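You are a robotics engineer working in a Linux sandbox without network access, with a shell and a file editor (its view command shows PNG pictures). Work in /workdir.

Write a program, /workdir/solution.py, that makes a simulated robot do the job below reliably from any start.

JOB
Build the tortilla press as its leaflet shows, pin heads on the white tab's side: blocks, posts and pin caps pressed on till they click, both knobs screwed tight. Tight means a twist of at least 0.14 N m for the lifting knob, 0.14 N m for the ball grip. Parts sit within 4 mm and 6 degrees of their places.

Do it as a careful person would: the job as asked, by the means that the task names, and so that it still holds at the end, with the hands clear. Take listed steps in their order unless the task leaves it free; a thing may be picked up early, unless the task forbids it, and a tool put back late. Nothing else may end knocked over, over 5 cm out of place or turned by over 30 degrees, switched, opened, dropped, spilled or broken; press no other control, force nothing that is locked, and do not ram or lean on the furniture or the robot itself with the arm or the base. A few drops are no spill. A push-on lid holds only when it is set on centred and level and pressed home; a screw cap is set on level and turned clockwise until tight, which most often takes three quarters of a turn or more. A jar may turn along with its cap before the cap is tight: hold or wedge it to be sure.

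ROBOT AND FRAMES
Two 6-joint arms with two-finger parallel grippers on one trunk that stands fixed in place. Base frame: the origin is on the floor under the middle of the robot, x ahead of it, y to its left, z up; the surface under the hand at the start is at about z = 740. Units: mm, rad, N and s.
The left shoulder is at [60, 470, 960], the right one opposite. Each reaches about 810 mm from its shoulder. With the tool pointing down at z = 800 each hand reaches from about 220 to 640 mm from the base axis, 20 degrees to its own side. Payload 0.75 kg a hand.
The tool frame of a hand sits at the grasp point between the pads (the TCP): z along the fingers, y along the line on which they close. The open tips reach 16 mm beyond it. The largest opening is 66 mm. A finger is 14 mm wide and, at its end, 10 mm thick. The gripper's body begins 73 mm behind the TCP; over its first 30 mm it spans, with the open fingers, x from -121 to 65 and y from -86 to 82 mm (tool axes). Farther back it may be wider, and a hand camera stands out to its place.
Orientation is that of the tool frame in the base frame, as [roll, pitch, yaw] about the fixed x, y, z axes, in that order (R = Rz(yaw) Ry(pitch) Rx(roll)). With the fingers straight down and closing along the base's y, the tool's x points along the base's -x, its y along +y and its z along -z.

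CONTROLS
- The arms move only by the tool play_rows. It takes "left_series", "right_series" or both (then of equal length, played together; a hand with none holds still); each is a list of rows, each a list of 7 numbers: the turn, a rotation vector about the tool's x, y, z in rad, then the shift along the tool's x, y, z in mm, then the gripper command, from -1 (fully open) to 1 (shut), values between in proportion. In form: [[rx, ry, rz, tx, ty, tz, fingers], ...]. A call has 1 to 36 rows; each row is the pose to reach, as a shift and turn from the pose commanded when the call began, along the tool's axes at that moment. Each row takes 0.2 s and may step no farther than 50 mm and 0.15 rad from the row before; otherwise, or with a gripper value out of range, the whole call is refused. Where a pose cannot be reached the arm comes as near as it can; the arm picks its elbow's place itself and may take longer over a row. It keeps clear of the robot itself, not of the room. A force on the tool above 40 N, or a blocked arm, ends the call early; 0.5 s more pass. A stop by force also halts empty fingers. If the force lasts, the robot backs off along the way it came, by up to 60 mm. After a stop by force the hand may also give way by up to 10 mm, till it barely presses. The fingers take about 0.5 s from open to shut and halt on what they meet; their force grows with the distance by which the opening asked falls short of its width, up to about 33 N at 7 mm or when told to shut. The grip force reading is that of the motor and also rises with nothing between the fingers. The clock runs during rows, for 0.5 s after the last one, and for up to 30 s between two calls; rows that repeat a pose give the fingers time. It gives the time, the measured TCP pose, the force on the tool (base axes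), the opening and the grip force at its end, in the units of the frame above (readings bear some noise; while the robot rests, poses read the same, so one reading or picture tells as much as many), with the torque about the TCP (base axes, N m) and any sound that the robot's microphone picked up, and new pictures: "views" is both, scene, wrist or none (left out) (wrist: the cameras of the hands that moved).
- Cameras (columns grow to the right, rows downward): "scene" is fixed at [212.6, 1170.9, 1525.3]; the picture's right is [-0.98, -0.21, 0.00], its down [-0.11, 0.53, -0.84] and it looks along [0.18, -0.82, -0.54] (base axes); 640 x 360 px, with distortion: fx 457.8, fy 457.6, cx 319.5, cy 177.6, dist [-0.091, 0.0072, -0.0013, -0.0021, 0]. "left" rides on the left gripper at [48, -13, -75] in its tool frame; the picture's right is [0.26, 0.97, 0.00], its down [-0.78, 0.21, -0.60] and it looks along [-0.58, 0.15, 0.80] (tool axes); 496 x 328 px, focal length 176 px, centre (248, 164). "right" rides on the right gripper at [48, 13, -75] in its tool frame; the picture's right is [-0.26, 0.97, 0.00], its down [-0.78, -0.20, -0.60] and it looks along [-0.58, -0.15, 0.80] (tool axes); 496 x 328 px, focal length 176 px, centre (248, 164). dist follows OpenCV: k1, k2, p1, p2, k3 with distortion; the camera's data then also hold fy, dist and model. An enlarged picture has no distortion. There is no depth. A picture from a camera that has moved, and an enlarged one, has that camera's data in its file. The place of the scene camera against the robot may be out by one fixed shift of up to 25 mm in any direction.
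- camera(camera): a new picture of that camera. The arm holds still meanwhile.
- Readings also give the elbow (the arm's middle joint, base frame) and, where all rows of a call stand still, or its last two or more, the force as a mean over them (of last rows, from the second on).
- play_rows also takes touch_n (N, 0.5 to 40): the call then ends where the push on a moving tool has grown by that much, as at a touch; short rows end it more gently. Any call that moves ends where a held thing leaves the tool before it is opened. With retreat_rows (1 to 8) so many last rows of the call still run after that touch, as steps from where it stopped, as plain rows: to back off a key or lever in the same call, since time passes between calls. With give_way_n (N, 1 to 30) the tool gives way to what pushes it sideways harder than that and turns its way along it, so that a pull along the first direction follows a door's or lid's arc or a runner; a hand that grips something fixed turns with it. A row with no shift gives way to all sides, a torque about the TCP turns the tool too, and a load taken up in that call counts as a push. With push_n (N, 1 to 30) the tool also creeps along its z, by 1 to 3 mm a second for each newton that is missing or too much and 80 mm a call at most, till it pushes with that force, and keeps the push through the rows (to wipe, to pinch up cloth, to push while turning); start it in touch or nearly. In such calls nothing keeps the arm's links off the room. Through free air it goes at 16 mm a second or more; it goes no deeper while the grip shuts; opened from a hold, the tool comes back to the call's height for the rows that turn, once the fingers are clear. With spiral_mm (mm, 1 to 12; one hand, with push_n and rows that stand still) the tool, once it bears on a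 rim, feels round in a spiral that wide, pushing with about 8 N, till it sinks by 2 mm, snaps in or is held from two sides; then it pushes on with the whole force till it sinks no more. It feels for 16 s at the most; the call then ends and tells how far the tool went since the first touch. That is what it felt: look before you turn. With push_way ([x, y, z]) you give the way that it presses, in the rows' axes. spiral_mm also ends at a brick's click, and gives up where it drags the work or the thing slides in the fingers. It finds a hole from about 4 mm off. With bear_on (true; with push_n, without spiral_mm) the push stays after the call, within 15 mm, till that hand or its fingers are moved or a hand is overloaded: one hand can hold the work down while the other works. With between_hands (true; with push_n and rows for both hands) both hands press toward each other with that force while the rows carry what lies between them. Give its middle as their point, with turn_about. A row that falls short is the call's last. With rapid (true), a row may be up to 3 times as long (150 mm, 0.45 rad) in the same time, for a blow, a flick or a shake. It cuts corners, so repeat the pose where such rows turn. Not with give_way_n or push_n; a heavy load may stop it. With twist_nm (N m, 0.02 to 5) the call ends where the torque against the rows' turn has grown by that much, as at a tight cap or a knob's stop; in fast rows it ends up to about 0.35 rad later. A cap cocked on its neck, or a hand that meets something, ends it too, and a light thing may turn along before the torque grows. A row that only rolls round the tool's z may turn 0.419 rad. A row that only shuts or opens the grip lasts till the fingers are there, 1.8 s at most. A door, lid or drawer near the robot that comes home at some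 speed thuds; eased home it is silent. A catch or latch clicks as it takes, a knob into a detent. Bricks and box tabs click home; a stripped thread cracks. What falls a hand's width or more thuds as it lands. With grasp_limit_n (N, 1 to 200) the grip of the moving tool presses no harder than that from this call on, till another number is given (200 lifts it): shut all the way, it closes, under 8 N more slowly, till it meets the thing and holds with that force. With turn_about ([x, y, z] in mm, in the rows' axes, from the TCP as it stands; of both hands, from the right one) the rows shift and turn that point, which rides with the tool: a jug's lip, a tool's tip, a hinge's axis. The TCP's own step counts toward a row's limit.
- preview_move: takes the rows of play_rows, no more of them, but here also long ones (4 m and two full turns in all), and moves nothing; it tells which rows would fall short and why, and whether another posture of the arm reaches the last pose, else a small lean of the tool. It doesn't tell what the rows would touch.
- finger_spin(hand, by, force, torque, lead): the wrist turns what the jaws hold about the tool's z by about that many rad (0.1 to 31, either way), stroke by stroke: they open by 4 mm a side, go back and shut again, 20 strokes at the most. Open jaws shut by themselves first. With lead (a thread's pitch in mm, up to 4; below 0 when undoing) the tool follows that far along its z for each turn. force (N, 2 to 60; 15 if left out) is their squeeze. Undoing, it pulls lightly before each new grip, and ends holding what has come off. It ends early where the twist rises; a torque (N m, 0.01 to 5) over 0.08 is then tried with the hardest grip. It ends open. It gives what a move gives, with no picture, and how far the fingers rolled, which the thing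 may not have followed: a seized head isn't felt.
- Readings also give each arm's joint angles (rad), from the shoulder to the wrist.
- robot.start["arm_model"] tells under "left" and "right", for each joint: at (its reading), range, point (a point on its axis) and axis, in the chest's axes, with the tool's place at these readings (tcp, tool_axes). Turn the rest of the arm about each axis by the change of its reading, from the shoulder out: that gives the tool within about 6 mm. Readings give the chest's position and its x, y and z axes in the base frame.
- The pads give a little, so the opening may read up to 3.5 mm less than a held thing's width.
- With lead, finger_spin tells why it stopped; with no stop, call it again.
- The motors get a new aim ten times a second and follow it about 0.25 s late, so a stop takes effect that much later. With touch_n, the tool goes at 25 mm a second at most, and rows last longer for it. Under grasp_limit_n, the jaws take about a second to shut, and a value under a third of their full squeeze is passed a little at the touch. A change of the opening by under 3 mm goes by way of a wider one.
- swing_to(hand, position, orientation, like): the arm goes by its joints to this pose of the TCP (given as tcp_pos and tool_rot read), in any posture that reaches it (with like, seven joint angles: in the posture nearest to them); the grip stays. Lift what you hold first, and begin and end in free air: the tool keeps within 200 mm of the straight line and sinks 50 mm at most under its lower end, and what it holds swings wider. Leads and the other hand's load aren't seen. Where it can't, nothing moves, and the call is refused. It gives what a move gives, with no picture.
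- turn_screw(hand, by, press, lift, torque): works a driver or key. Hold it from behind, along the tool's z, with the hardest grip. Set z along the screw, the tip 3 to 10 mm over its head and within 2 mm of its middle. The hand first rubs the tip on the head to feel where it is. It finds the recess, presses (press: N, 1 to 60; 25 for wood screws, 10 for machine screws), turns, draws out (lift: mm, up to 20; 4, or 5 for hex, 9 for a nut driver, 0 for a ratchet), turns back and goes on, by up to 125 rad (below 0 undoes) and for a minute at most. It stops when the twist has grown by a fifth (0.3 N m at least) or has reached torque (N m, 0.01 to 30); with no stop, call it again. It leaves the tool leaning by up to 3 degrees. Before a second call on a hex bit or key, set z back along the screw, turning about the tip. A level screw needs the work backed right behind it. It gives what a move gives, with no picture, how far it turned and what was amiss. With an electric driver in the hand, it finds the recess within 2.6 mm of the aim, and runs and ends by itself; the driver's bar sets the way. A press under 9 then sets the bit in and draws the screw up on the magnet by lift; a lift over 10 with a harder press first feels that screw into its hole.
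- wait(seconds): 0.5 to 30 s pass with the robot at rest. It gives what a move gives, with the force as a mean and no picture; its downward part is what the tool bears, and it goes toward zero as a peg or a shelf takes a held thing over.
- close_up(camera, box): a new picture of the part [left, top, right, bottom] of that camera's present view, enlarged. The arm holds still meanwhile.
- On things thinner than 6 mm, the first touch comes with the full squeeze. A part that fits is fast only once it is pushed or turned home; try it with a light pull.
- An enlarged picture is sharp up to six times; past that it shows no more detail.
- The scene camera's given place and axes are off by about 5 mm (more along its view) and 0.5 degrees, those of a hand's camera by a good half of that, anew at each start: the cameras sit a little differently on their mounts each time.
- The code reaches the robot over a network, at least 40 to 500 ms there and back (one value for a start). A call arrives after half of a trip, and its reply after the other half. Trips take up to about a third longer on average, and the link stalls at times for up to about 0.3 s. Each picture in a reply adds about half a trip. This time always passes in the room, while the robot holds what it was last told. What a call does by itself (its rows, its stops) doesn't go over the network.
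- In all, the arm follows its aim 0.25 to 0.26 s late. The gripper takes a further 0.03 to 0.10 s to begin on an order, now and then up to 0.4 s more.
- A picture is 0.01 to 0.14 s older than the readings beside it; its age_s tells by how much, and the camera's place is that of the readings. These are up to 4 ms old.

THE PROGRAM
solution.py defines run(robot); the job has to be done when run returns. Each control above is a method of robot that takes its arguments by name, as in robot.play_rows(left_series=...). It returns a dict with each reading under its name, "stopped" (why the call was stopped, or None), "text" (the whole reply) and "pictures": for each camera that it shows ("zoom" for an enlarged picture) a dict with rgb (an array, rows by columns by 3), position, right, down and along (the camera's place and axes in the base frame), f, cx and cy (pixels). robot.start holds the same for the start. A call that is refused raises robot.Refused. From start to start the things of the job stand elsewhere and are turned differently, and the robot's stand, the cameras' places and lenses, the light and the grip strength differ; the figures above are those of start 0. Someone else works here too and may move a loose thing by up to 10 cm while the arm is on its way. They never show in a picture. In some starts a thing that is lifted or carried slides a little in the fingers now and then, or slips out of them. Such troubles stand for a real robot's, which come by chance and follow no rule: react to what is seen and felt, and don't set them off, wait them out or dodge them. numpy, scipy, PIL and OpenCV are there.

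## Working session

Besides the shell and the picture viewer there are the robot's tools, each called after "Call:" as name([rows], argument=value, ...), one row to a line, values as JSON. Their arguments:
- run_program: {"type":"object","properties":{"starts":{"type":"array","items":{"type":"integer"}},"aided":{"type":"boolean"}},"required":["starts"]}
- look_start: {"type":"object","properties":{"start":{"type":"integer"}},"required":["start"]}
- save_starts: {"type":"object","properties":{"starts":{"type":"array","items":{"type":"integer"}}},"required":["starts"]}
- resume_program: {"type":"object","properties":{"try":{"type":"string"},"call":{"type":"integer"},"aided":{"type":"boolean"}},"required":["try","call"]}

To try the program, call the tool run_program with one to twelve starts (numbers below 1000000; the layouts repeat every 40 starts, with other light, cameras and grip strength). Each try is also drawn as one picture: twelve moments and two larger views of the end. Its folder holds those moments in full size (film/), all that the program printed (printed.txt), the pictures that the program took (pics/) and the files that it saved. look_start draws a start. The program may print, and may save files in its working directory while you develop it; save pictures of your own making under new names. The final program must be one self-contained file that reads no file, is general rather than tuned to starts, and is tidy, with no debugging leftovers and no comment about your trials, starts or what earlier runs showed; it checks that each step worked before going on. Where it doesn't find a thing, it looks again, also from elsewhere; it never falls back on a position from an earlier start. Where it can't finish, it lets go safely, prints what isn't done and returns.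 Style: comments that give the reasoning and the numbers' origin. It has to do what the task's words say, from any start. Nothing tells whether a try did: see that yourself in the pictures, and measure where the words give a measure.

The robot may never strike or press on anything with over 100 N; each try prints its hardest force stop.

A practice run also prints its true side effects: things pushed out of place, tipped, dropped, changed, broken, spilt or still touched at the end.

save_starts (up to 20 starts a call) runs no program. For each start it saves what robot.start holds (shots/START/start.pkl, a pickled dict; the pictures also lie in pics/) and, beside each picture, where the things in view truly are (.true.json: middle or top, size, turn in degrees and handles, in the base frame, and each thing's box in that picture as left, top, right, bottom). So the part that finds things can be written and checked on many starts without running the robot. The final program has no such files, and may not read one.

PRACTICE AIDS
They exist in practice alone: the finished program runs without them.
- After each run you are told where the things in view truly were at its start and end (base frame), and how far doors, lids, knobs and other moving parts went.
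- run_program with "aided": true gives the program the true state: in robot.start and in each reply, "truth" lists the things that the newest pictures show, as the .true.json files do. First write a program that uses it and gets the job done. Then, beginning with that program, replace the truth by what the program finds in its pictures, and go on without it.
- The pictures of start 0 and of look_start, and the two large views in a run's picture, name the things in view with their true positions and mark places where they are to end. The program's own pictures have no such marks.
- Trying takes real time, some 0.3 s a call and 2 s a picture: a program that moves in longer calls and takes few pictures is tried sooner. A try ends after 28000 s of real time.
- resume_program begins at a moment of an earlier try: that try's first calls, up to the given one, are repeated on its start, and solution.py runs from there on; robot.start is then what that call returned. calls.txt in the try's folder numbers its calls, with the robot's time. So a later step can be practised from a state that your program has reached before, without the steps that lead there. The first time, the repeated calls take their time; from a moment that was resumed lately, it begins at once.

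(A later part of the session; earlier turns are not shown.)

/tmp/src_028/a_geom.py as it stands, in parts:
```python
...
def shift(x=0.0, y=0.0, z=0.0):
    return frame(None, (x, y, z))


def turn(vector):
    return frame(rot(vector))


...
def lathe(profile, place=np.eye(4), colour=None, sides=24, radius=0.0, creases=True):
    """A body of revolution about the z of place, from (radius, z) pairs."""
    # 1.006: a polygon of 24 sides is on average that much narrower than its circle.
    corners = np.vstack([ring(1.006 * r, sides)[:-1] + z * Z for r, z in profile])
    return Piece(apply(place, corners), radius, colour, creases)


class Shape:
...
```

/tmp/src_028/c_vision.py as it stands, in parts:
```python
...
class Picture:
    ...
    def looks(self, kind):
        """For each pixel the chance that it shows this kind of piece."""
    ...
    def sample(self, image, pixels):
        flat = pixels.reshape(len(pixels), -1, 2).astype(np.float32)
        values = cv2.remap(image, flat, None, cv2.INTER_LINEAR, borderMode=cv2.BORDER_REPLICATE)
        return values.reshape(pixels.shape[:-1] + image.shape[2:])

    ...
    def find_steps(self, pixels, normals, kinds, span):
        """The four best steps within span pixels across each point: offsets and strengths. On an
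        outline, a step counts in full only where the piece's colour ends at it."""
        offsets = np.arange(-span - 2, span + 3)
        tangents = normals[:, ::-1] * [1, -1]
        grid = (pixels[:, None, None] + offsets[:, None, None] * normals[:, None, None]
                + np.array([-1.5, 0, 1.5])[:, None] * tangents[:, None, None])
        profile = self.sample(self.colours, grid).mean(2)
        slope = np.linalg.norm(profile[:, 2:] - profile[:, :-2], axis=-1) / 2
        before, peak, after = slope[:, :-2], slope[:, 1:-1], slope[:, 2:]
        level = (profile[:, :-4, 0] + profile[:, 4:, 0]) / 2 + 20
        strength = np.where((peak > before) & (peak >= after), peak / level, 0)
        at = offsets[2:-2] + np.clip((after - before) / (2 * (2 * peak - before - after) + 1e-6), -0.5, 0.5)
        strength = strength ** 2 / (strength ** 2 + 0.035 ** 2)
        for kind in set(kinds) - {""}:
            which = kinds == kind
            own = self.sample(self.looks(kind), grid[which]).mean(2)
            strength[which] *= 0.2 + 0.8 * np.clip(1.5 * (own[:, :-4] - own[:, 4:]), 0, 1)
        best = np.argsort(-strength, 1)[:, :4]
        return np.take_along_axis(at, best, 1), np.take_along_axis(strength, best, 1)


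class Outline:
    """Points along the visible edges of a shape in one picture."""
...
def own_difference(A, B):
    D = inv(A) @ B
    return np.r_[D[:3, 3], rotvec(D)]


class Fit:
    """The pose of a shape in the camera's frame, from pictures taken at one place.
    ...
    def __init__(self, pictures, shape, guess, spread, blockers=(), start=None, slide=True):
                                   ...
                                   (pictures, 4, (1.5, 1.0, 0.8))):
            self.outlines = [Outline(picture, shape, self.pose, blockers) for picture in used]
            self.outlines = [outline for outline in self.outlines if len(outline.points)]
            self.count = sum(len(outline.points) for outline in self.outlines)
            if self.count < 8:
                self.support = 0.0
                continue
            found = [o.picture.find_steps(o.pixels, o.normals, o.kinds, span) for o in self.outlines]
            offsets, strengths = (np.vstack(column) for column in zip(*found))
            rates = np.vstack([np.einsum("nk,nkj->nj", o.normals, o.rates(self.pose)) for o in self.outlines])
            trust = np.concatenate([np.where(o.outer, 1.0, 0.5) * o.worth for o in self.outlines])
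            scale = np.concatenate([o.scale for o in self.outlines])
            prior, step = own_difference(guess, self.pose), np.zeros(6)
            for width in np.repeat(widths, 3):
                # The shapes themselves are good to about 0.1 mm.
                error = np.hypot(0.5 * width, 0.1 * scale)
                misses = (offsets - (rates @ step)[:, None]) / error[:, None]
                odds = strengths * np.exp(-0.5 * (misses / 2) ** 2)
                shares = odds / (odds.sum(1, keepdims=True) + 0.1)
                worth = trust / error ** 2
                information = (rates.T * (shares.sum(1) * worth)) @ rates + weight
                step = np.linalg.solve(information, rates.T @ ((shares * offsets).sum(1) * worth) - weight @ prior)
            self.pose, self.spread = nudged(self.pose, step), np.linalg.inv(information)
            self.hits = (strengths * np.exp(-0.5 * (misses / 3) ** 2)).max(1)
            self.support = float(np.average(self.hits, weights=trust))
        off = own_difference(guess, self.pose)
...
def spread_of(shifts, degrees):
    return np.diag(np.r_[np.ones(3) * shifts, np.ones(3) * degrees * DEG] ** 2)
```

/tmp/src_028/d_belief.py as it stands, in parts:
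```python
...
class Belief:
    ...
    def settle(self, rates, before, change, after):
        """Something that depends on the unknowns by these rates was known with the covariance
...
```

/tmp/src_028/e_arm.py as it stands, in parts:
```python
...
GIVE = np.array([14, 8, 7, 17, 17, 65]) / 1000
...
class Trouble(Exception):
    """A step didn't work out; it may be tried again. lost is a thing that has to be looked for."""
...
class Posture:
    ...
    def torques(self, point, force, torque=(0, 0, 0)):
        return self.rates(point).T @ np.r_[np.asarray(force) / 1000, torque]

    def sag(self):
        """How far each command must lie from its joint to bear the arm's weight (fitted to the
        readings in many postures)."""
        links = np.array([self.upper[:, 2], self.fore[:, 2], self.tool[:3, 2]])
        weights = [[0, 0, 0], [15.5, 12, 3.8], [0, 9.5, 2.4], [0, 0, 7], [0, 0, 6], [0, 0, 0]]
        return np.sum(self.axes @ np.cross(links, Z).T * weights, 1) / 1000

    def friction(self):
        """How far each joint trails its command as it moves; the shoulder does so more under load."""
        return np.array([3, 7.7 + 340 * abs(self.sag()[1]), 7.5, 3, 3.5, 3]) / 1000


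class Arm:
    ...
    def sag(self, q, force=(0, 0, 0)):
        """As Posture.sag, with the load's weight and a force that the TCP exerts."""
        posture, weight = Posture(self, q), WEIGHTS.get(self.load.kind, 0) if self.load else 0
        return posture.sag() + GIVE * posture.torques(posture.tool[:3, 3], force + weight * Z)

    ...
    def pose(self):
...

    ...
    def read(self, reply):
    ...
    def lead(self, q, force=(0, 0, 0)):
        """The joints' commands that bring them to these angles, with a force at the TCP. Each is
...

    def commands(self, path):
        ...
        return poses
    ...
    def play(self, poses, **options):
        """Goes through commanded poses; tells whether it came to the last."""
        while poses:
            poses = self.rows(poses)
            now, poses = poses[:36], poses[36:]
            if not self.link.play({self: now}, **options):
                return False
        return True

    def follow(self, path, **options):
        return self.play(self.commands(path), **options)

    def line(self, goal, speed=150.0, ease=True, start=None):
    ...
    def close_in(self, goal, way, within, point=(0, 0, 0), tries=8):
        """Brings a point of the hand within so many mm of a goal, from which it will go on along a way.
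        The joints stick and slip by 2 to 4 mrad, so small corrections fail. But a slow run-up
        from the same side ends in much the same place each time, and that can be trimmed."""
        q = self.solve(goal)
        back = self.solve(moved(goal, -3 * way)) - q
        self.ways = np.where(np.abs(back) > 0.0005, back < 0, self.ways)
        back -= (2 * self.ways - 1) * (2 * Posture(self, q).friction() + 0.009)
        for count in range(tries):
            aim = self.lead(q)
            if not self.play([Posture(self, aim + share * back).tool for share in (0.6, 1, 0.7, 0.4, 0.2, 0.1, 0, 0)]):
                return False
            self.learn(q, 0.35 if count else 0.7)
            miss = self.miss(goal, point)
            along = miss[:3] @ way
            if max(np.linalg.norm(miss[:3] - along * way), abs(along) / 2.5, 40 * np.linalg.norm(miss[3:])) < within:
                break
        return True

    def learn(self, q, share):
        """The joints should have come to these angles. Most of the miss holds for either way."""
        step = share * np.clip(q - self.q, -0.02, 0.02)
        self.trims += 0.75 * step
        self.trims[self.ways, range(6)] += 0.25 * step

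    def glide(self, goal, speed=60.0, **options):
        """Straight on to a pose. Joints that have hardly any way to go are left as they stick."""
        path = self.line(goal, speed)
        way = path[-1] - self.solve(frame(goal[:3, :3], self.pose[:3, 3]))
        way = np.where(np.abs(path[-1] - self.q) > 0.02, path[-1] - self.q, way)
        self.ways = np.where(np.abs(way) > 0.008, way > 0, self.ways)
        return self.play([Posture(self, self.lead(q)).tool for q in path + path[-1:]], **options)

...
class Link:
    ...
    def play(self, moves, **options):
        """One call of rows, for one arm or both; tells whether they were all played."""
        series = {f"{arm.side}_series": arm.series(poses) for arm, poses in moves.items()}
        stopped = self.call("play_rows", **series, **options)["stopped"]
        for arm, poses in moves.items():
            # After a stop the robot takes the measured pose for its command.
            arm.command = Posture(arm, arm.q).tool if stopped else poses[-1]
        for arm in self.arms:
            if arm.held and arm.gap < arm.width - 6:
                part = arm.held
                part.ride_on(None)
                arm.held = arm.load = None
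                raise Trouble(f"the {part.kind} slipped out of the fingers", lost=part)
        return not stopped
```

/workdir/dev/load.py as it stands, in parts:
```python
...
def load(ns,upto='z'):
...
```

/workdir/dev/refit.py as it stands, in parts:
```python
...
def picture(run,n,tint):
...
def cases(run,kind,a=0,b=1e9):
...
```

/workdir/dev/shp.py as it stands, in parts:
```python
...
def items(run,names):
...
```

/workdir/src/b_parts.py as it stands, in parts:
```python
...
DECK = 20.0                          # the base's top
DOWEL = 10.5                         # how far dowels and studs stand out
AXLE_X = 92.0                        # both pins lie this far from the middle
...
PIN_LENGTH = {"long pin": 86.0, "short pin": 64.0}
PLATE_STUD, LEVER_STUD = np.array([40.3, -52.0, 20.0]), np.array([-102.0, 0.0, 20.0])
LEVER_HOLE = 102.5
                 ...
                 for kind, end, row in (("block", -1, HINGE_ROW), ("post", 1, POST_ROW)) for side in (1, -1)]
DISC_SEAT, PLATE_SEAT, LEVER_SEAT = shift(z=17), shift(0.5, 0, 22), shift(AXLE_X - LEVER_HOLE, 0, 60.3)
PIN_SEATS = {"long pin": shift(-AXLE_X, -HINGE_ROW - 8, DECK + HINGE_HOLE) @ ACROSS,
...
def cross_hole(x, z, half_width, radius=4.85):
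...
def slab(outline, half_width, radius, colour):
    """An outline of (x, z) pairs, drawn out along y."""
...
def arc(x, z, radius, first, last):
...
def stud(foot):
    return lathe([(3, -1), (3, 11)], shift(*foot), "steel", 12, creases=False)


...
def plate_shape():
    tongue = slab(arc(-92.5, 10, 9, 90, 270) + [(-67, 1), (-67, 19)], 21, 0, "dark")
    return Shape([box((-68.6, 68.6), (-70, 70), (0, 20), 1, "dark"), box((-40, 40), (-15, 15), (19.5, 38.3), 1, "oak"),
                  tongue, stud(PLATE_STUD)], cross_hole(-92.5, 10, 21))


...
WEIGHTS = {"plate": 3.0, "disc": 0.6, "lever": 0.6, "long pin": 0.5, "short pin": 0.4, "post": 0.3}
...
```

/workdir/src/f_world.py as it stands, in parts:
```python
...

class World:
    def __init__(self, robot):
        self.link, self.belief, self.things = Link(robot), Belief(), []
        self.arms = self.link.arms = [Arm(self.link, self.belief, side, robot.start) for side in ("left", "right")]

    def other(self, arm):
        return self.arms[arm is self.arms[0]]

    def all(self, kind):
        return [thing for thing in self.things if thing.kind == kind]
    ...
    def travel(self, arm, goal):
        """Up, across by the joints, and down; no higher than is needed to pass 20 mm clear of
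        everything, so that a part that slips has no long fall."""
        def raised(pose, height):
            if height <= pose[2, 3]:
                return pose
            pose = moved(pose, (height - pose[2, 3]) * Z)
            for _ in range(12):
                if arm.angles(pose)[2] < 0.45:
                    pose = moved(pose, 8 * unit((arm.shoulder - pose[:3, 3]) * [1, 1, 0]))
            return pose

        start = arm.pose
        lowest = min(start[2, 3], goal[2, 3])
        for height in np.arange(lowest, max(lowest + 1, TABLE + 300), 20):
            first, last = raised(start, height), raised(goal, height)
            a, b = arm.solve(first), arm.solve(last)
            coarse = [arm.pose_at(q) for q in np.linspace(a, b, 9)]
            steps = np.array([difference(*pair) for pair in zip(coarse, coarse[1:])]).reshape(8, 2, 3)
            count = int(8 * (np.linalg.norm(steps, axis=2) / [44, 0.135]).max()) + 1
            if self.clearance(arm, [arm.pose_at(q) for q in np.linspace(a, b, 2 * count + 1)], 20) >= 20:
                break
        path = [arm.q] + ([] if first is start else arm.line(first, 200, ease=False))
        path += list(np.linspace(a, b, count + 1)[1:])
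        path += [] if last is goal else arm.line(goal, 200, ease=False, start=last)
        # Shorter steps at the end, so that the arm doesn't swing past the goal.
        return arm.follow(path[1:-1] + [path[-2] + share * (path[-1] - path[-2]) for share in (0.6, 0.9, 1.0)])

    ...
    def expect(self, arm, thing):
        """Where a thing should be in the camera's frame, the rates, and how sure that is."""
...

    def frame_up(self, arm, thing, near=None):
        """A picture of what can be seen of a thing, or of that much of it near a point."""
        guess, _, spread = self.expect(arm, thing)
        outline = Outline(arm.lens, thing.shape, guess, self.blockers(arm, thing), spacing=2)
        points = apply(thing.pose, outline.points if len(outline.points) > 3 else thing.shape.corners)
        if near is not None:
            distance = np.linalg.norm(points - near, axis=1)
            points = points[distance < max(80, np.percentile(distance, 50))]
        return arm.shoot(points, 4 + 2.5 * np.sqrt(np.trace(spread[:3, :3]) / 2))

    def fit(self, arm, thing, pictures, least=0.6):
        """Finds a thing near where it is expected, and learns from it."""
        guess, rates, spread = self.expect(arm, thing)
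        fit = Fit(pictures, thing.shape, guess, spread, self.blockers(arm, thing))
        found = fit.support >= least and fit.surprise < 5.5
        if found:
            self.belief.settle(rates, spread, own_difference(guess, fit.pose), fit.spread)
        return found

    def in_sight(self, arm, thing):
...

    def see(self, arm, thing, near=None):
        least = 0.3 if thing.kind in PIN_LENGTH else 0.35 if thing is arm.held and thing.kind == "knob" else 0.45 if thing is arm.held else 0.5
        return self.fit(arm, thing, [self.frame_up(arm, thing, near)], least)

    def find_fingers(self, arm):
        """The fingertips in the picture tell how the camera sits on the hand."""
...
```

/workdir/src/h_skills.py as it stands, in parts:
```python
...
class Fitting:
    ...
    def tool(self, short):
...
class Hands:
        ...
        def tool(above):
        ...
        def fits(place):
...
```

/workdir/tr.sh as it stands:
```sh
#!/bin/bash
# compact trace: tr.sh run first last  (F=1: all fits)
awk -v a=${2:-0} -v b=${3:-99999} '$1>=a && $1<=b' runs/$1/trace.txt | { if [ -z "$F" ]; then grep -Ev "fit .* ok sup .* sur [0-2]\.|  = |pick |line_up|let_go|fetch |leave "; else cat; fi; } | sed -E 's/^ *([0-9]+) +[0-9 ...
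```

View /tmp/m.png

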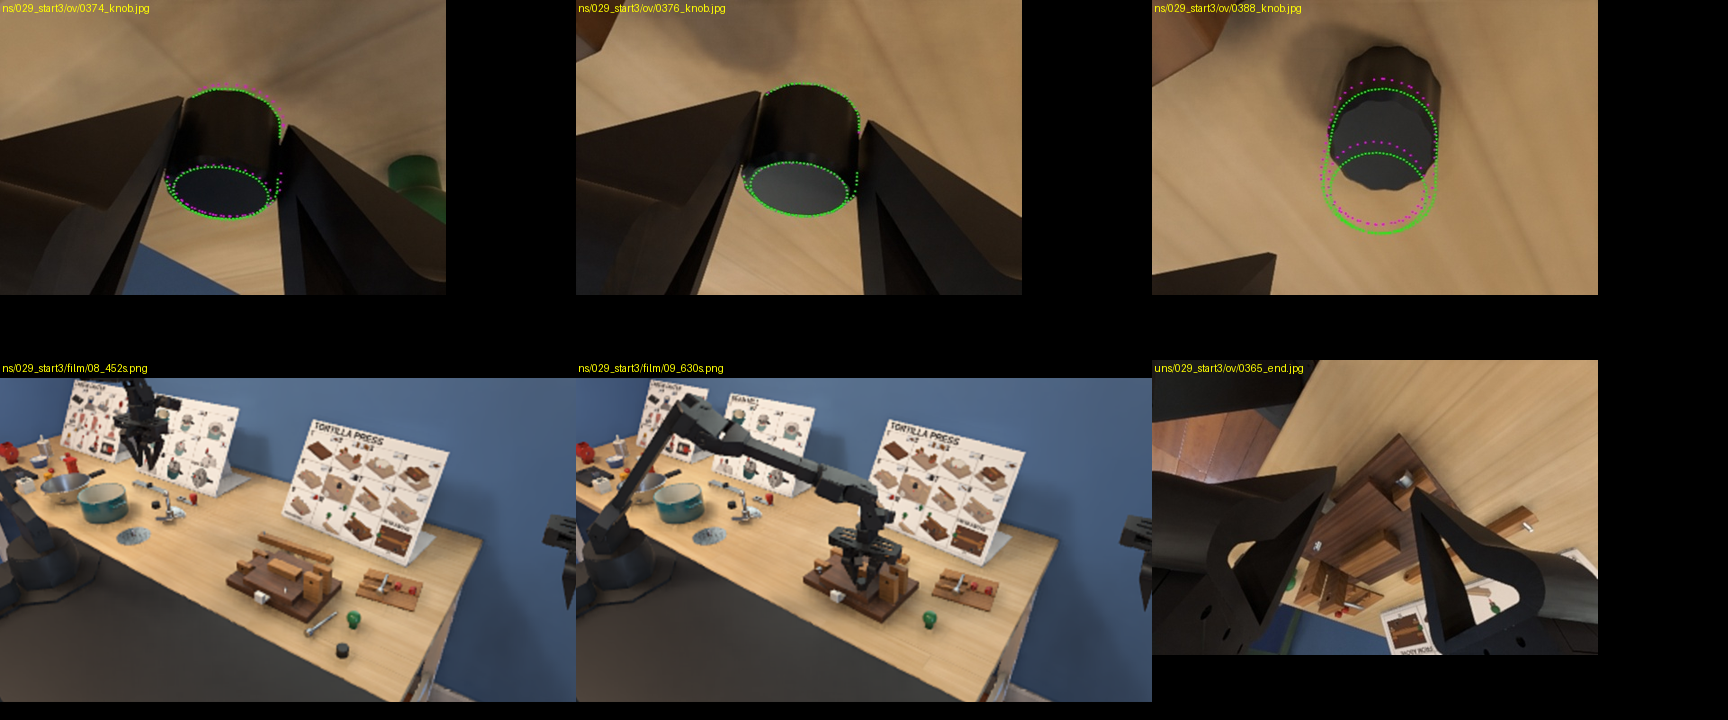

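```bash
cd /workdir/dev; cat > an33.py <<'E'
from refit import *
rng=np.random.default_rng(0)
def measures(f):
    out=[]
    if f.count<8: return [0]*5
    G=[];U=[];I=[];W=[]
    for o in f.outlines:
        o2=Outline(o.picture,f.shape,f.pose,f.bl)
        if not len(o2.points): continue
        err=np.hypot(0.4,0.1*o2.scale)[:,None]
        at,s=o.picture.find_steps(o2.pixels,o2.normals,o2.kinds,4); G.append((s*np.exp(-.5*(at/err/3)**2)).max(1))
        at,s=o.picture.find_steps(o2.pixels,o2.normals,np.array(['']*len(o2.kinds)),4); U.append((s*np.exp(-.5*(at/err/3)**2)).max(1))
        ins=np.ones(len(at))
        for k in set(o2.kinds)-{''}:
            w=o2.kinds==k; ins[w]=o.picture.sample(o.picture.looks(k),(o2.pixels[w]-3*o2.normals[w])[:,None])[:,0]
        I.append(ins); W.append(np.where(o2.outer,1,.5)*o2.worth)
    if not G: return [0]*5
    G,U,I,W=map(np.concatenate,(G,U,I,W)); a=lambda x:np.average(x,weights=W)
    return [a(G),a(U),a(U*(0.3+0.7*np.clip(2*I,0,1))),a(np.sqrt(U)*(0.3+.7*np.clip(2*I,0,1))),a(U*(0.6+0.4*np.clip(2*I,0,1)))]
rows=[]
for s in (1,2,3,4,5,7,9,10):
    run=f'029_start{s}'
    for kind in ('base','block','post','disc','plate','long pin','knob'):
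        rs=[r for r in pickle.load(open(f'/workdir/runs/{run}/fits.pkl','rb')) if r['kind']==kind]
        if not rs: continue
        order=np.argsort([r['support'] for r in rs]); pick=set(order[:3])|set(rng.permutation(len(rs))[:4])
        for i in pick:
            r=rs[i]; n=r['pics'][0][0]
            _,pics,bl=next(cases(run,kind,n,n)); sh=SHAPES[kind]
            f=Fit(pics,sh,r['guess'],r['spread'],bl); f.shape=sh; f.bl=bl
            rows.append((s,n,kind,'ok' if r['found'] else 'fail',*measures(f)))
            if r['found']:
                a=rng.uniform(0,7); g=r['pose']@shift(*(np.array([np.cos(a),np.sin(a),0])*rng.uniform(12,40)))@turn(rng.normal()*.3*Z)
                f=Fit(pics,sh,g,r['spread']+spread_of([2,2,.3],[.3,.3,2]),bl); f.shape=sh; f.bl=bl
                if np.linalg.norm(own_difference(f.pose,r['pose'])[:3])>5 and f.count>30: rows.append((s,n,kind,'wrong',*measures(f)))
pickle.dump(rows,open('/tmp/rows.pkl','wb'))
for kind in ('base','block','post','disc','plate','long pin','knob'):
    ok=np.array([r[4:] for r in rows if r[2]==kind and r[3]=='ok']); wr=np.array([r[4:] for r in rows if r[2]==kind and r[3]=='wrong'])
    print(kind,len(ok),'ok min',ok.min(0),'p15',np.percentile(ok,15,axis=0),'| wrong p90',np.percentile(wr,90,axis=0),'max',wr.max(0))
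for r in rows:
    if r[3]=='fail': print(r[:3],np.array(r[4:]))
E
time python3 an33.py
```

```text
base 35 ok min [0. 0. 0. 0. 0.] p15 [0.36 0.5  0.43 0.51 0.46] | wrong p90 [0.34 0.48 0.39 0.51 0.41] max [0.79 0.82 0.79 0.83 0.8 ]
block 41 ok min [0.49 0.75 0.63 0.67 0.73] p15 [0.61 0.84 0.73 0.79 0.77] | wrong p90 [0.23 0.35 0.29 0.4  0.32] max [0.33 0.55 0.42 0.5  0.48]
post 30 ok min [0.55 0.81 0.74 0.77 0.81] p15 [0.71 0.86 0.83 0.89 0.84] | wrong p90 [0.25 0.41 0.35 0.49 0.38] max [0.3  0.62 0.45 0.52 0.52]
disc 26 ok min [0.63 0.67 0.67 0.77 0.67] p15 [0.69 0.77 0.73 0.81 0.76] | wrong p90 [0.27 0.34 0.29 0.36 0.31] max [0.28 0.39 0.32 0.41 0.35]
plate 23 ok min [0.49 0.67 0.66 0.77 0.66] p15 [0.56 0.74 0.73 0.83 0.74] | wrong p90 [0.17 0.41 0.37 0.49 0.39] max [0.54 0.67 0.63 0.7  0.65]
long pin 30 ok min [0.5  0.5  0.5  0.65 0.5 ] p15 [0.65 0.65 0.65 0.77 0.65] | wrong p90 [0.53 0.53 0.53 0.66 0.53] max [0.67 0.67 0.67 0.79 0.67]
knob 16 ok min [0.45 0.73 0.59 0.68 0.66] p15 [0.48 0.75 0.63 0.72 0.68] | wrong p90 [0.15 0.33 0.23 0.35 0.28] max [0.16 0.43 0.28 0.37 0.31]
(1, 145, 'block') [0.33 0.42 0.39 0.48 0.4 ]
(1, 142, 'block') [0.18 0.2  0.19 0.29 0.2 ]
(2, 218, 'base') [0 0 0 0 0]
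(3, 277, 'base') [0 0 0 0 0]
(3, 281, 'base') [0 0 0 0 0]
(3, 495, 'plate') [0.49 0.67 0.65 0.76 0.66]
(3, 496, 'plate') [0.39 0.51 0.5  0.65 0.5 ]
(3, 497, 'plate') [0.52 0.66 0.65 0.76 0.66]
(3, 388, 'knob') [0.17 0.26 0.26 0.34 0.26]
(4, 84, 'block') [0.46 0.75 0.66 0.75 0.7 ]
(5, 217, 'base') [0 0 0 0 0]
(5, 444, 'plate') [0.46 0.7  0.7  0.8  0.7 ]
(5, 445, 'plate') [0.45 0.67 0.66 0.78 0.66]
(5, 446, 'plate') [0.48 0.7  0.69 0.8  0.7 ]
(7, 237, 'base') [0 0 0 0 0]
(7, 240, 'base') [0 0 0 0 0]
(7, 247, 'base') [0 0 0 0 0]
(7, 480, 'plate') [0.45 0.71 0.63 0.73 0.66]
(7, 481, 'plate') [0.47 0.71 0.64 0.74 0.67]
(7, 378, 'plate') [0.34 0.49 0.46 0.59 0.47]
(9, 221, 'base') [0 0 0 0 0]
(9, 224, 'base') [0 0 0 0 0]
(10, 180, 'post') [0.4  0.53 0.49 0.57 0.51]
(10, 181, 'post') [0.45 0.59 0.54 0.61 0.56]
real	1m8.790s
user	1m7.976s
sys	0m0.428s
```

```bash
cd /workdir; for s in 2 9 3 5 7; do echo == $s; a=$(awk '/true_up/{print $1; exit}' runs/029_start$s/trace.txt); b=$(awk '/step push the long/{print $1; exit}' runs/029_start$s/trace.txt);  F=1 W=190 ./tr.sh 029_start$s $a $b | grep -v "stops so\|truth\|travel\|plan\|grasp\|####" | tail -12; done; python3 mont.py /tmp/m.png 3 0.9 $(for s in 2 9 3; do b=$(awk '/step push the long/{print $1; exit}' runs/029_start$s/trace.txt); ls runs/029_start$s/ov/$(printf %04d $((b-2)))* runs/029_start$s/ov/$(printf %04d $((b-1)))*; done)
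```

```text
== 2
249 fit plate ok sup 0.62 sur 0.2 n 332 d [0 0 -0] [0 0 -0]
250 glide left [407.5 93 802.6] left [0.9 -4.5 1.6] F [-7.4 8.8 0.5] miss [-2.3 0 -1.3] turn [-0.7 0.5 -0.2]
251 fit base ok sup 0.78 sur 1.0 n 59 d [0.5 0.3 0.2] [0 0 -0.1]
252 fit plate ok sup 0.61 sur 0.2 n 331 d [-0 0 -0] [-0 -0 0]
252 let_go left base8 8
253 fingers left 37.8 gap 37.7
254 glide left [407.3 94.6 853.2] left [1.7 -0.5 4.7] F [0.4 -0.8 -6.1] 
255 fit base ok sup 0.74 sur 2.2 n 135 d [-2.6 -0.8 -0.3] [0.3 -0.1 -0.4]
256 fit plate ok sup 0.60 sur 3.5 n 324 d [3.6 1.4 -0.7] [0.6 -0.9 0.8]
256 left plate miss [1.2 -0.5 -3.6] turn [-0.3 -0.3 0.7] [('base',[405,97,756],-91,0,[740,772]),('plate',[406,110,783],-91,0,[764,802])]
256 clicked 4
257 thread long pin
== 9
231 true_up Fitting
232 glide left [427.2 122.5 802.3] left [0 -0.3 -1.6] F [-8.1 7.5 -1] miss [-0.3 0.2 1.1] turn [-0.1 -0 -0.2]
233 fit base ok sup 0.84 sur 0.3 n 47 d [-0 0.1 0.1] [-0 -0 0.2]
234 fit plate ok sup 0.65 sur 1.5 n 320 d [0.3 0 -0] [0.1 0.1 -0.3]
234 let_go left base8 8
235 fingers left 37.6 gap 37.7
236 glide left [429.5 120.3 857.3] left [2.4 -1.5 3.3] F [0.8 -0.4 -5] 
237 fit base ok sup 0.77 sur 1.2 n 75 d [0.6 0.4 0.9] [-0 -0 -0.1]
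238 fit plate ok sup 0.62 sur 3.7 n 327 d [0.9 0.1 -4] [-0.2 0.5 0.9]
238 left plate miss [0.6 -0.6 -2.3] turn [0.1 0.6 0.4] [('base',[427,119,756],-89,0,[740,772]),('plate',[427,132,783],-88,0,[764,802])]
238 clicked 4
239 thread long pin
== 3
286 true_up Fitting
287 glide left [403.7 102.6 803.1] left [0.9 -1.4 -0.3] F [-0.3 1.6 0.8] miss [-1.6 -0.9 0.3] turn [-0.3 0.3 -0.1]
288 fit base ok sup 0.79 sur 0.6 n 56 d [-0.3 -0 -0.2] [0 -0.1 0.2]
289 fit plate ok sup 0.61 sur 0.3 n 324 d [0 0 0] [-0 -0.1 -0]
289 let_go left base8 8
290 fingers left 37.9 gap 37.6
291 glide left [404.5 101.7 855.2] left [1.3 -0.1 2.7] F [1.7 -1.2 -4.4] 
292 fit base ok sup 0.73 sur 1.3 n 88 d [-1.3 -0 0.3] [0.3 0 -0.4]
293 fit plate ok sup 0.68 sur 2.6 n 330 d [1.2 1.2 -2.2] [0.2 -0.4 0.6]
293 left plate miss [0.9 0.1 -2.3] turn [-0.1 -0 0.3] [('base',[406,100,756],-91,0,[740,772]),('plate',[407,114,783],-91,0,[764,802])]
293 clicked 4
294 thread long pin
== 5
235 true_up Fitting
236 glide left [396.2 118.3 801.2] left [1.1 -1.2 -0] F [-0.2 0.9 0.1] miss [-1.2 -1.3 -0.5] turn [-0.1 -0 0.1]
237 fit base ok sup 0.74 sur 0.4 n 68 d [-0.1 0.1 -0] [0.1 0 0]
238 fit plate ok sup 0.62 sur 0.2 n 328 d [0 0 0] [0 -0.1 0]
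238 let_go left base8 8
239 fingers left 37.7 gap 37.6
240 glide left [395.3 118.2 851.9] left [1.6 -0.6 4.3] F [0.9 0.3 -5.2] 
241 fit base ok sup 0.74 sur 0.5 n 108 d [0.5 0 0.3] [0 0 -0.1]
242 fit plate ok sup 0.66 sur 1.6 n 328 d [0.6 0.1 -1.7] [0 0.5 -0.2]
242 left plate miss [0.2 0 -2.1] turn [-0.1 0.3 -0.1] [('base',[395,115,756],-90,0,[740,772]),('plate',[395,130,783],-90,0,[764,802])]
242 clicked 4
243 thread long pin
== 7
270 fit plate ok sup 0.63 sur 0.3 n 329 d [0 -0 -0] [0 -0 -0]
271 glide left [420.5 115 802.8] left [0.1 -1.5 0.8] F [-7.2 7.6 -0.9] miss [-0.5 0.2 -1.2] turn [-0.5 0.1 -0.1]
272 fit base ok sup 0.89 sur 0.3 n 53 d [0 0 -0.1] [-0 -0 0]
273 fit plate ok sup 0.62 sur 0.5 n 331 d [0 0 -0] [-0 0 -0]
273 let_go left base8 8
274 fingers left 37.5 gap 37.7
275 glide left [421.4 115 854] left [2.1 -2.8 4.3] F [1.7 -2.6 -5.7] 
276 fit base ok sup 0.86 sur 0.9 n 124 d [-0.3 0.2 0.4] [0.1 0.1 -0.3]
277 fit plate ok sup 0.59 sur 1.7 n 321 d [0.7 0.6 -1.6] [0.5 0.3 0.3]
277 left plate miss [0.8 0.7 -1.8] turn [-0.2 0.4 0.4] [('base',[418,113,756],-92,0,[740,772]),('plate',[420,127,783],-91,0,[764,802])]
277 clicked 4
278 thread long pin
```

View /tmp/m.png

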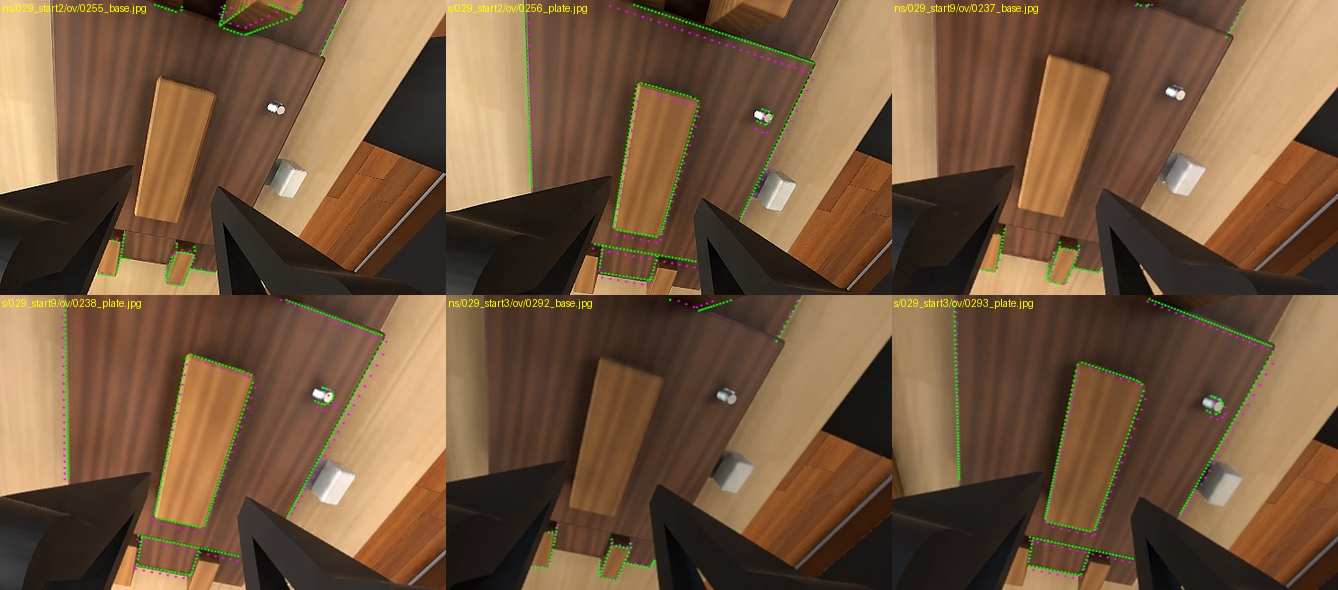

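```bash
cd /workdir; python3 - <<'E'
import re
p='src/c_vision.py'; s=open(p).read()
s=s.replace('''        """The four best steps within span pixels across each point: offsets and strengths. On an
        outline, a step counts in full only where the piece's colour ends at it."""''','''        """The four best steps within span pixels across each point: offsets, appeal and strengths.
        On an outline, a step appeals in full only where the piece's colour ends at it."""''')
s=s.replace('''        for kind in set(kinds) - {""}:
            which = kinds == kind
            own = self.sample(self.looks(kind), grid[which]).mean(2)
            strength[which] *= 0.2 + 0.8 * np.clip(1.5 * (own[:, :-4] - own[:, 4:]), 0, 1)
        best = np.argsort(-strength, 1)[:, :4]
        return np.take_along_axis(at, best, 1), np.take_along_axis(strength, best, 1)
''','''        appeal = strength.copy()
        for kind in set(kinds) - {""}:
            which = kinds == kind
            own = self.sample(self.looks(kind), grid[which]).mean(2)
            appeal[which] *= 0.2 + 0.8 * np.clip(1.5 * (own[:, :-4] - own[:, 4:]), 0, 1)
            strength[which] *= 0.6 + 0.4 * np.clip(2 * own[:, :-4], 0, 1)
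        best = np.argsort(-appeal, 1)[:, :4]
        return [np.take_along_axis(values, best, 1) for values in (at, appeal, strength)]
''')
s=s.replace("offsets, strengths = (np.vstack","offsets, appeal, strengths = (np.vstack").replace("odds = strengths * np.exp","odds = appeal * np.exp")
open(p,'w').write(s)
E
cd dev; cat > an34.py <<'E'
from refit import *
import scipy.optimize as so
rng=np.random.default_rng(0)
data=[]
for s in (2,3,5,7,9):
    c=[x for x in cases(f'029_start{s}','plate') if x[0]['found']]
    data+=c[:3]+[c[i] for i in rng.permutation(np.arange(3,len(c)))[:4]]
print(len(data))
def mk(h=20,bot=0,xa=-68.6,xb=68.6,px=40,py=15,pc=0,top=38.3,tz=10,tr=9,tx=-92.5,tw=21,sx=40.3,sy=-52,sh=11):
    tongue = slab(arc(tx, tz, tr, 90, 270) + [(xa+1.6, tz-tr), (xa+1.6, tz+tr)], tw, 0, "dark")
    return Shape([box((xa, xb), (-70, 70), (bot, h), 1, "dark"), box((pc-px, pc+px), (-py, py), (h-.5, top), 1, "oak"),
                  tongue, lathe([(3,-1),(3,sh)],shift(sx,sy,h),'steel',12,creases=False)], cross_hole(tx, tz, tw))
def score(**k):
    sh=mk(**k); out=[]
    for r,pics,bl in data:
        f=Fit(pics,sh,r['pose'],spread_of([2,2,4],1.5),bl,slide=False)
        v=[];w=[]
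        for o in f.outlines:
            o=Outline(o.picture,sh,f.pose,bl); at,ap,st=o.picture.find_steps(o.pixels,o.normals,o.kinds,4)
            v.append((st*np.exp(-.5*(at/0.7)**2)).max(1)); w.append(np.ones(len(at)))
        out.append([np.concatenate(v).mean(),own_difference(r['pose'],f.pose)[2]])
    return np.mean(out,0).round(4)
np.set_printoptions(precision=4)
if __name__=='__main__':
  for k in [{},dict(h=19,tz=9.5),dict(h=18,tz=9),dict(h=18,tz=9,top=38),dict(h=18,tz=9,top=36),dict(h=18,tz=9,top=38,bot=-2),dict(h=18,tz=9,top=38,xa=-70,xb=70),dict(h=18,tz=9,top=38,xa=-68,xb=68),dict(h=20,bot=2)]: print(k,score(**k),flush=True)
E
time python3 an34.py
```

```text
35
{} [ 0.6195 -0.0202]
{'h': 19, 'tz': 9.5} [0.6728 0.7748]
{'h': 18, 'tz': 9} [0.6504 1.6086]
{'h': 18, 'tz': 9, 'top': 38} [0.6625 1.6425]
{'h': 18, 'tz': 9, 'top': 36} [0.599  1.9386]
{'h': 18, 'tz': 9, 'top': 38, 'bot': -2} [0.6627 1.6294]
{'h': 18, 'tz': 9, 'top': 38, 'xa': -70, 'xb': 70} [0.6202 1.0333]
{'h': 18, 'tz': 9, 'top': 38, 'xa': -68, 'xb': 68} [0.6176 1.8067]
{'h': 20, 'bot': 2} [0.6196 0.0005]
real	0m33.426s
user	0m32.401s
sys	0m1.060s
```

```bash
cd /workdir/dev; cat > an35.py <<'E'
from an34 import *
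p=dict(h=18.5,bot=0,xa=-68.8,xb=68.8,px=40,py=15,pc=0,top=38,tz=9.2,tr=9,tx=-92.5,tw=21,sx=40.3,sy=-52,sh=11)
best=score(**p)[0]
for step in (0.6,0.3):
    for k in ('h','xa','xb','px','py','pc','tz','tx','tw','bot','sx','sy','sh','top'):
        for sg in (1,-1):
            moved_=False
            while True:
                q=dict(p); q[k]=round(q[k]+sg*step,2); v=score(**q)[0]
                if v>best+1e-4: p,best,moved_=q,v,True
                else: break
            if moved_: break
    print(p,score(**p),flush=True)
E
time python3 an35.py
```

```text
35
{'h': 17.9, 'bot': 0.6, 'xa': -69.4, 'xb': 69.4, 'px': 40, 'py': 15, 'pc': 0, 'top': 38, 'tz': 9.8, 'tr': 9, 'tx': -91.9, 'tw': 21, 'sx': 40.3, 'sy': -52, 'sh': 10.4} [0.7307 1.3233]
{'h': 17.9, 'bot': 1.2, 'xa': -69.4, 'xb': 69.1, 'px': 40, 'py': 15, 'pc': 0, 'top': 38, 'tz': 10.1, 'tr': 9, 'tx': -91.9, 'tw': 21, 'sx': 40.3, 'sy': -52, 'sh': 11.3} [0.7448 1.3788]
real	3m11.471s
user	3m9.606s
sys	0m1.118s
```

```bash
cd /workdir; rm -rf /tmp/src_029; cp -r src /tmp/src_029; python3 - <<'E'
def sub(p,*pairs):
    s=open(p).read()
    for a,b in pairs:
        assert s.count(a)==1,(p,a,s.count(a))
        s=s.replace(a,b)
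    open(p,'w').write(s)
sub('src/b_parts.py',
 ('np.array([40.3, -52.0, 20.0])','np.array([40.3, -52.0, 18.0])'),
 ('shift(0.5, 0, 22)','shift(z=22)'),
 ('shift(AXLE_X - LEVER_HOLE, 0, 60.3)','shift(AXLE_X - LEVER_HOLE, 0, 60)'),
 ('''    tongue = slab(arc(-92.5, 10, 9, 90, 270) + [(-67, 1), (-67, 19)], 21, 0, "dark")
    return Shape([box((-68.6, 68.6), (-70, 70), (0, 20), 1, "dark"), box((-40, 40), (-15, 15), (19.5, 38.3), 1, "oak"),
                  tongue, stud(PLATE_STUD)], cross_hole(-92.5, 10, 21))''',
  '''    tongue = slab(arc(-AXLE_X, 10, 9, 90, 270) + [(-68, 1), (-68, 19)], 21, 0, "dark")
    return Shape([box((-69.3, 69.3), (-70, 70), (0, 18), 1, "dark"), box((-40, 40), (-15, 15), (17.5, 38), 1, "oak"),
                  tongue, stud(PLATE_STUD)], cross_hole(-AXLE_X, 10, 21))'''),
 ('lathe([(3, -1), (3, 11)], shift(*foot)','lathe([(3, -1), (3, STUD)], shift(*foot)'),
 ('DOWEL = 10.5                         # how far dowels and studs stand out','DOWEL, STUD = 10.5, 11.5             # how far dowels and studs stand out'))
sub('src/e_arm.py',
 ('''        """Goes through commanded poses; tells whether it came to the last."""
        while poses:
            poses = self.rows(poses)
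            now, poses = poses[:36], poses[36:]
            if not self.link.play({self: now}, **options):
                return False
        return True

    def follow(self, path, **options):
        return self.play(self.commands(path), **options)
''','''        """Goes through commanded poses."""
        while poses:
            poses = self.rows(poses)
            now, poses = poses[:36], poses[36:]
            self.link.play({self: now}, **options)

    def follow(self, path):
        self.play(self.commands(path))
'''),
 ('''        for count in range(tries):
            aim = self.lead(q)
            if not self.play([Posture(self, aim + share * back).tool for share in (0.6, 1, 0.7, 0.4, 0.2, 0.1, 0, 0)]):
                return False
            self.learn(q, 0.35 if count else 0.7)
''','''        trims = self.trims.copy()
        for count in range(tries):
            aim = self.lead(q)
            self.play([Posture(self, aim + share * back).tool for share in (0.6, 1, 0.7, 0.4, 0.2, 0.1, 0, 0)])
            # In free air no joint needs more than 16 mrad beyond its usual lead.
            if count and np.abs(self.trims[self.ways, range(6)] + q - self.q).max() > 0.02:
                self.trims = trims
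                raise Trouble("something is in the hand's way")
            self.learn(q, 0.35 if count else 0.7)
'''),
 ('''                break
        return True

    def learn''','''                return

    def learn'''),
 ('def glide(self, goal, speed=60.0, **options):','def glide(self, goal, speed=60.0):'),
 ('return self.play([Posture(self, self.lead(q)).tool for q in path + path[-1:]], **options)','self.play([Posture(self, self.lead(q)).tool for q in path + path[-1:]])'),
 ('''"""One call of rows, for one arm or both; tells whether they were all played."""''','''"""One call of rows, for one arm or both."""'''),
 ('''        return not stopped
''','''        if stopped and not ("twist_nm" in options and "torque" in stopped):
            raise Trouble(f"the arm was stopped: {stopped}")
'''))
sub('src/f_world.py',
 ('        return arm.follow(path[1:-1]','        arm.follow(path[1:-1]'),
 ('''    def fit(self, arm, thing, pictures, least=0.6):
        """Finds a thing near where it is expected, and learns from it."""
        guess, rates, spread = self.expect(arm, thing)
        fit = Fit(pictures, thing.shape, guess, spread, self.blockers(arm, thing))
        found = fit.support >= least and fit.surprise < 5.5
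        if found:
            self.belief.settle(rates, spread, own_difference(guess, fit.pose), fit.spread)
        return found
''','''    def see(self, arm, thing):
        """Finds a thing near where it is expected, and learns from it."""
        picture = self.frame_up(arm, thing)
        guess, rates, spread = self.expect(arm, thing)
        fit = Fit([picture], thing.shape, guess, spread, self.blockers(arm, thing))
        found = fit.support >= least_support(thing.kind) and fit.surprise < 5.5
        if found:
            self.belief.settle(rates, spread, own_difference(guess, fit.pose), fit.spread)
        return found

    def best_of(self, arm, thing, picture, guesses):
        """Of several (pose in the room, spread) guesses for a thing, the one that fits best: its
        support and its fitted pose. A few edges fit anywhere, so a hidden thing counts for less."""
        back, blockers = inv(arm.eye), self.blockers(arm, thing)
        fits = [Fit([picture], thing.shape, back @ pose, spread, blockers) for pose, spread in guesses]
        return max(((fit.support * min(fit.count / 40, 1), arm.eye @ fit.pose) for fit in fits),
                   key=lambda found: found[0], default=(0.0, None))
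'''),
 ('''    def see(self, arm, thing, near=None):
        least = 0.3 if thing.kind in PIN_LENGTH else 0.35 if thing is arm.held and thing.kind == "knob" else 0.45 if thing is arm.held else 0.5
        return self.fit(arm, thing, [self.frame_up(arm, thing, near)], least)

''',''),
 ('''    def frame_up(self, arm, thing, near=None):
        """A picture of what can be seen of a thing, or of that much of it near a point."""''','''    def frame_up(self, arm, thing):
        """A picture of what can be seen of a thing."""'''),
 ('''        if near is not None:
            distance = np.linalg.norm(points - near, axis=1)
            points = points[distance < max(80, np.percentile(distance, 50))]
''',''),
 ('''class World:
''','''def least_support(kind):
    """True fits have a support of 0.65 and more, false ones up to 0.55. Steel shows its edges less well."""
    return 0.4 if kind in PIN_LENGTH else 0.58


class World:
'''))
E
cd dev; cat > an32.py <<'E'
from harness import *
from prog import *
st=pickle.load(open(f'/workdir/runs/029_start1/survey.pkl','rb'))['start']
class R: start=st
w=World(R); allv=[]
for f in glob.glob('/workdir/runs/02[89]_start*/moves.pkl'):
    for m in pickle.load(open(f,'rb')):
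        if len(m['cmd'])>=9 and np.abs(m['cmd'][-1]-m['cmd'][-2]).max()<1e-9 and m['by'] in('close_in',):
            arm=w.arms[m['side']=='right']; p=Posture(arm,m['q']); d=m['cmd'][-1]-m['q']-p.sag()
            if m['load']: d-=GIVE*p.torques(p.tool[:3,3],WEIGHTS.get(m['load'],0)*Z)
            e=np.abs(d)-p.friction(); allv.append(e)
            if e.max()>0.013: print(f[14:25],m['n'],(e*1000).round(0),m['F'],m['load'])
print(len(allv))
E
python3 an32.py; grep -h "stopped" ../runs/029_start*/trace.txt | cut -c1-250 | sed 's/.*| stopped/stopped/' | sort | uniq -c | head; grep -h -B1 -A1 "slipped" ../runs/028_start6/trace.txt | cut -c1-330 | head -5
```

```text
029_start2/ 264 [ 5. -2. 12.  0. 13.  2.] [ 8.2  7.2 -0.8] None
029_start2/ 265 [ 5. -0. 15. -2. 15.  5.] [6.4 5.5 0.4] None
029_start3/ 208 [ 0.  4. 19.  0. 10.  4.] [-6.7 -4.3  1.1] None
029_start3/ 210 [ 2.  4. 14.  3. 13.  1.] [5.8 4.  1.5] None
029_start3/ 380 [ 1. 16.  8.  2.  2. -3.] [-6.1  1.2 21.9] knob
029_start3/ 381 [ 4. 20.  4.  2. -2.  7.] [-7.   3.2 24.6] knob
029_start3/ 382 [ 6. 21.  8.  2.  3.  7.] [-6.9  1.  30. ] knob
029_start3/ 383 [ 5. 24. 10. -2.  4.  4.] [-6.4  2.1 26.5] knob
029_start3/ 384 [ 8. 25. 11.  6.  4. 12.] [-9.2  3.7 34.3] knob
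028_start3/ 73 [-3.  8. 16. -1. 16. -0.] [0.3 0.8 1.4] block
029_start1/ 134 [10. 16. -5. -3.  8.  0.] [-6.  -3.8 16.7] block
029_start1/ 135 [21. 30. -1.  1. 12.  0.] [-9.5 -4.7 25.2] block
029_start1/ 136 [25. 40. -4.  7.  7. -3.] [-10.3  -6.3  29.3] block
029_start1/ 137 [29. 47. -3. 13.  6. -1.] [-12.9  -6.9  33.4] block
029_start1/ 138 [27. 58. -6. 21. 15.  6.] [0.1 2.7 0.5] block
029_start7/ 283 [-1.  6. 16.  2.  9. -2.] [-7.5 -6.8  1.7] None
460
      1 stopped in row 4 (left hand): the force on the tool passed its limit at 52 N (the readings are from after the stop); the commanded pose is now the measured one
      1 stopped in row 4 (left hand): the torque grew by the amount asked; the commanded pose is now the measured one
      1 stopped in row 7 (right hand): the force on the tool passed its limit at 40 N (the readings are from after the stop); the commanded pose is now the measured one
      1 stopped in row 8 (left hand): the torque grew by the amount asked; the commanded pose is now the measured one
```

```bash
cd /workdir; python3 - <<'E'
p='src/e_arm.py'; s=open(p).read()
a='''            # In free air no joint needs more than 16 mrad beyond its usual lead.
            if count and np.abs(self.trims[self.ways, range(6)] + q - self.q).max() > 0.02:
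'''
b='''            # Friction alone may show as 15 N, or hold a joint back by 12 mrad more than usual, but not both.
            if np.linalg.norm(self.force) > 15 and np.abs(self.trims[self.ways, range(6)] + q - self.q).max() > 0.012:
'''
assert a in s; open(p,'w').write(s.replace(a,b))
import pickle,cv2,numpy as np
d=pickle.load(open('runs/029_start4/survey.pkl','rb'))
ims=[v['pics'][0]['rgb'] for v in d['views']]+[d['start']['pictures']['left']['rgb'],d['start']['pictures']['right']['rgb']]
cv2.imwrite('/tmp/m.png',np.vstack([np.hstack(ims[i:i+3]) for i in (0,3,6)])[...,::-1])
print([ (k,type(v)) for k,v in d['views'][0]['pics'][1].items()], d['views'][0]['pics'][1]['f'],d['views'][0]['pics'][1]['cx'])
E
```

```text
[('position', <class 'numpy.ndarray'>), ('right', <class 'numpy.ndarray'>), ('down', <class 'numpy.ndarray'>), ('along', <class 'numpy.ndarray'>), ('f', <class 'float'>), ('cx', <class 'float'>), ('cy', <class 'float'>), ('age_s', <class 'float'>), ('rgb', <class 'numpy.ndarray'>)] 703.2 992.0
```

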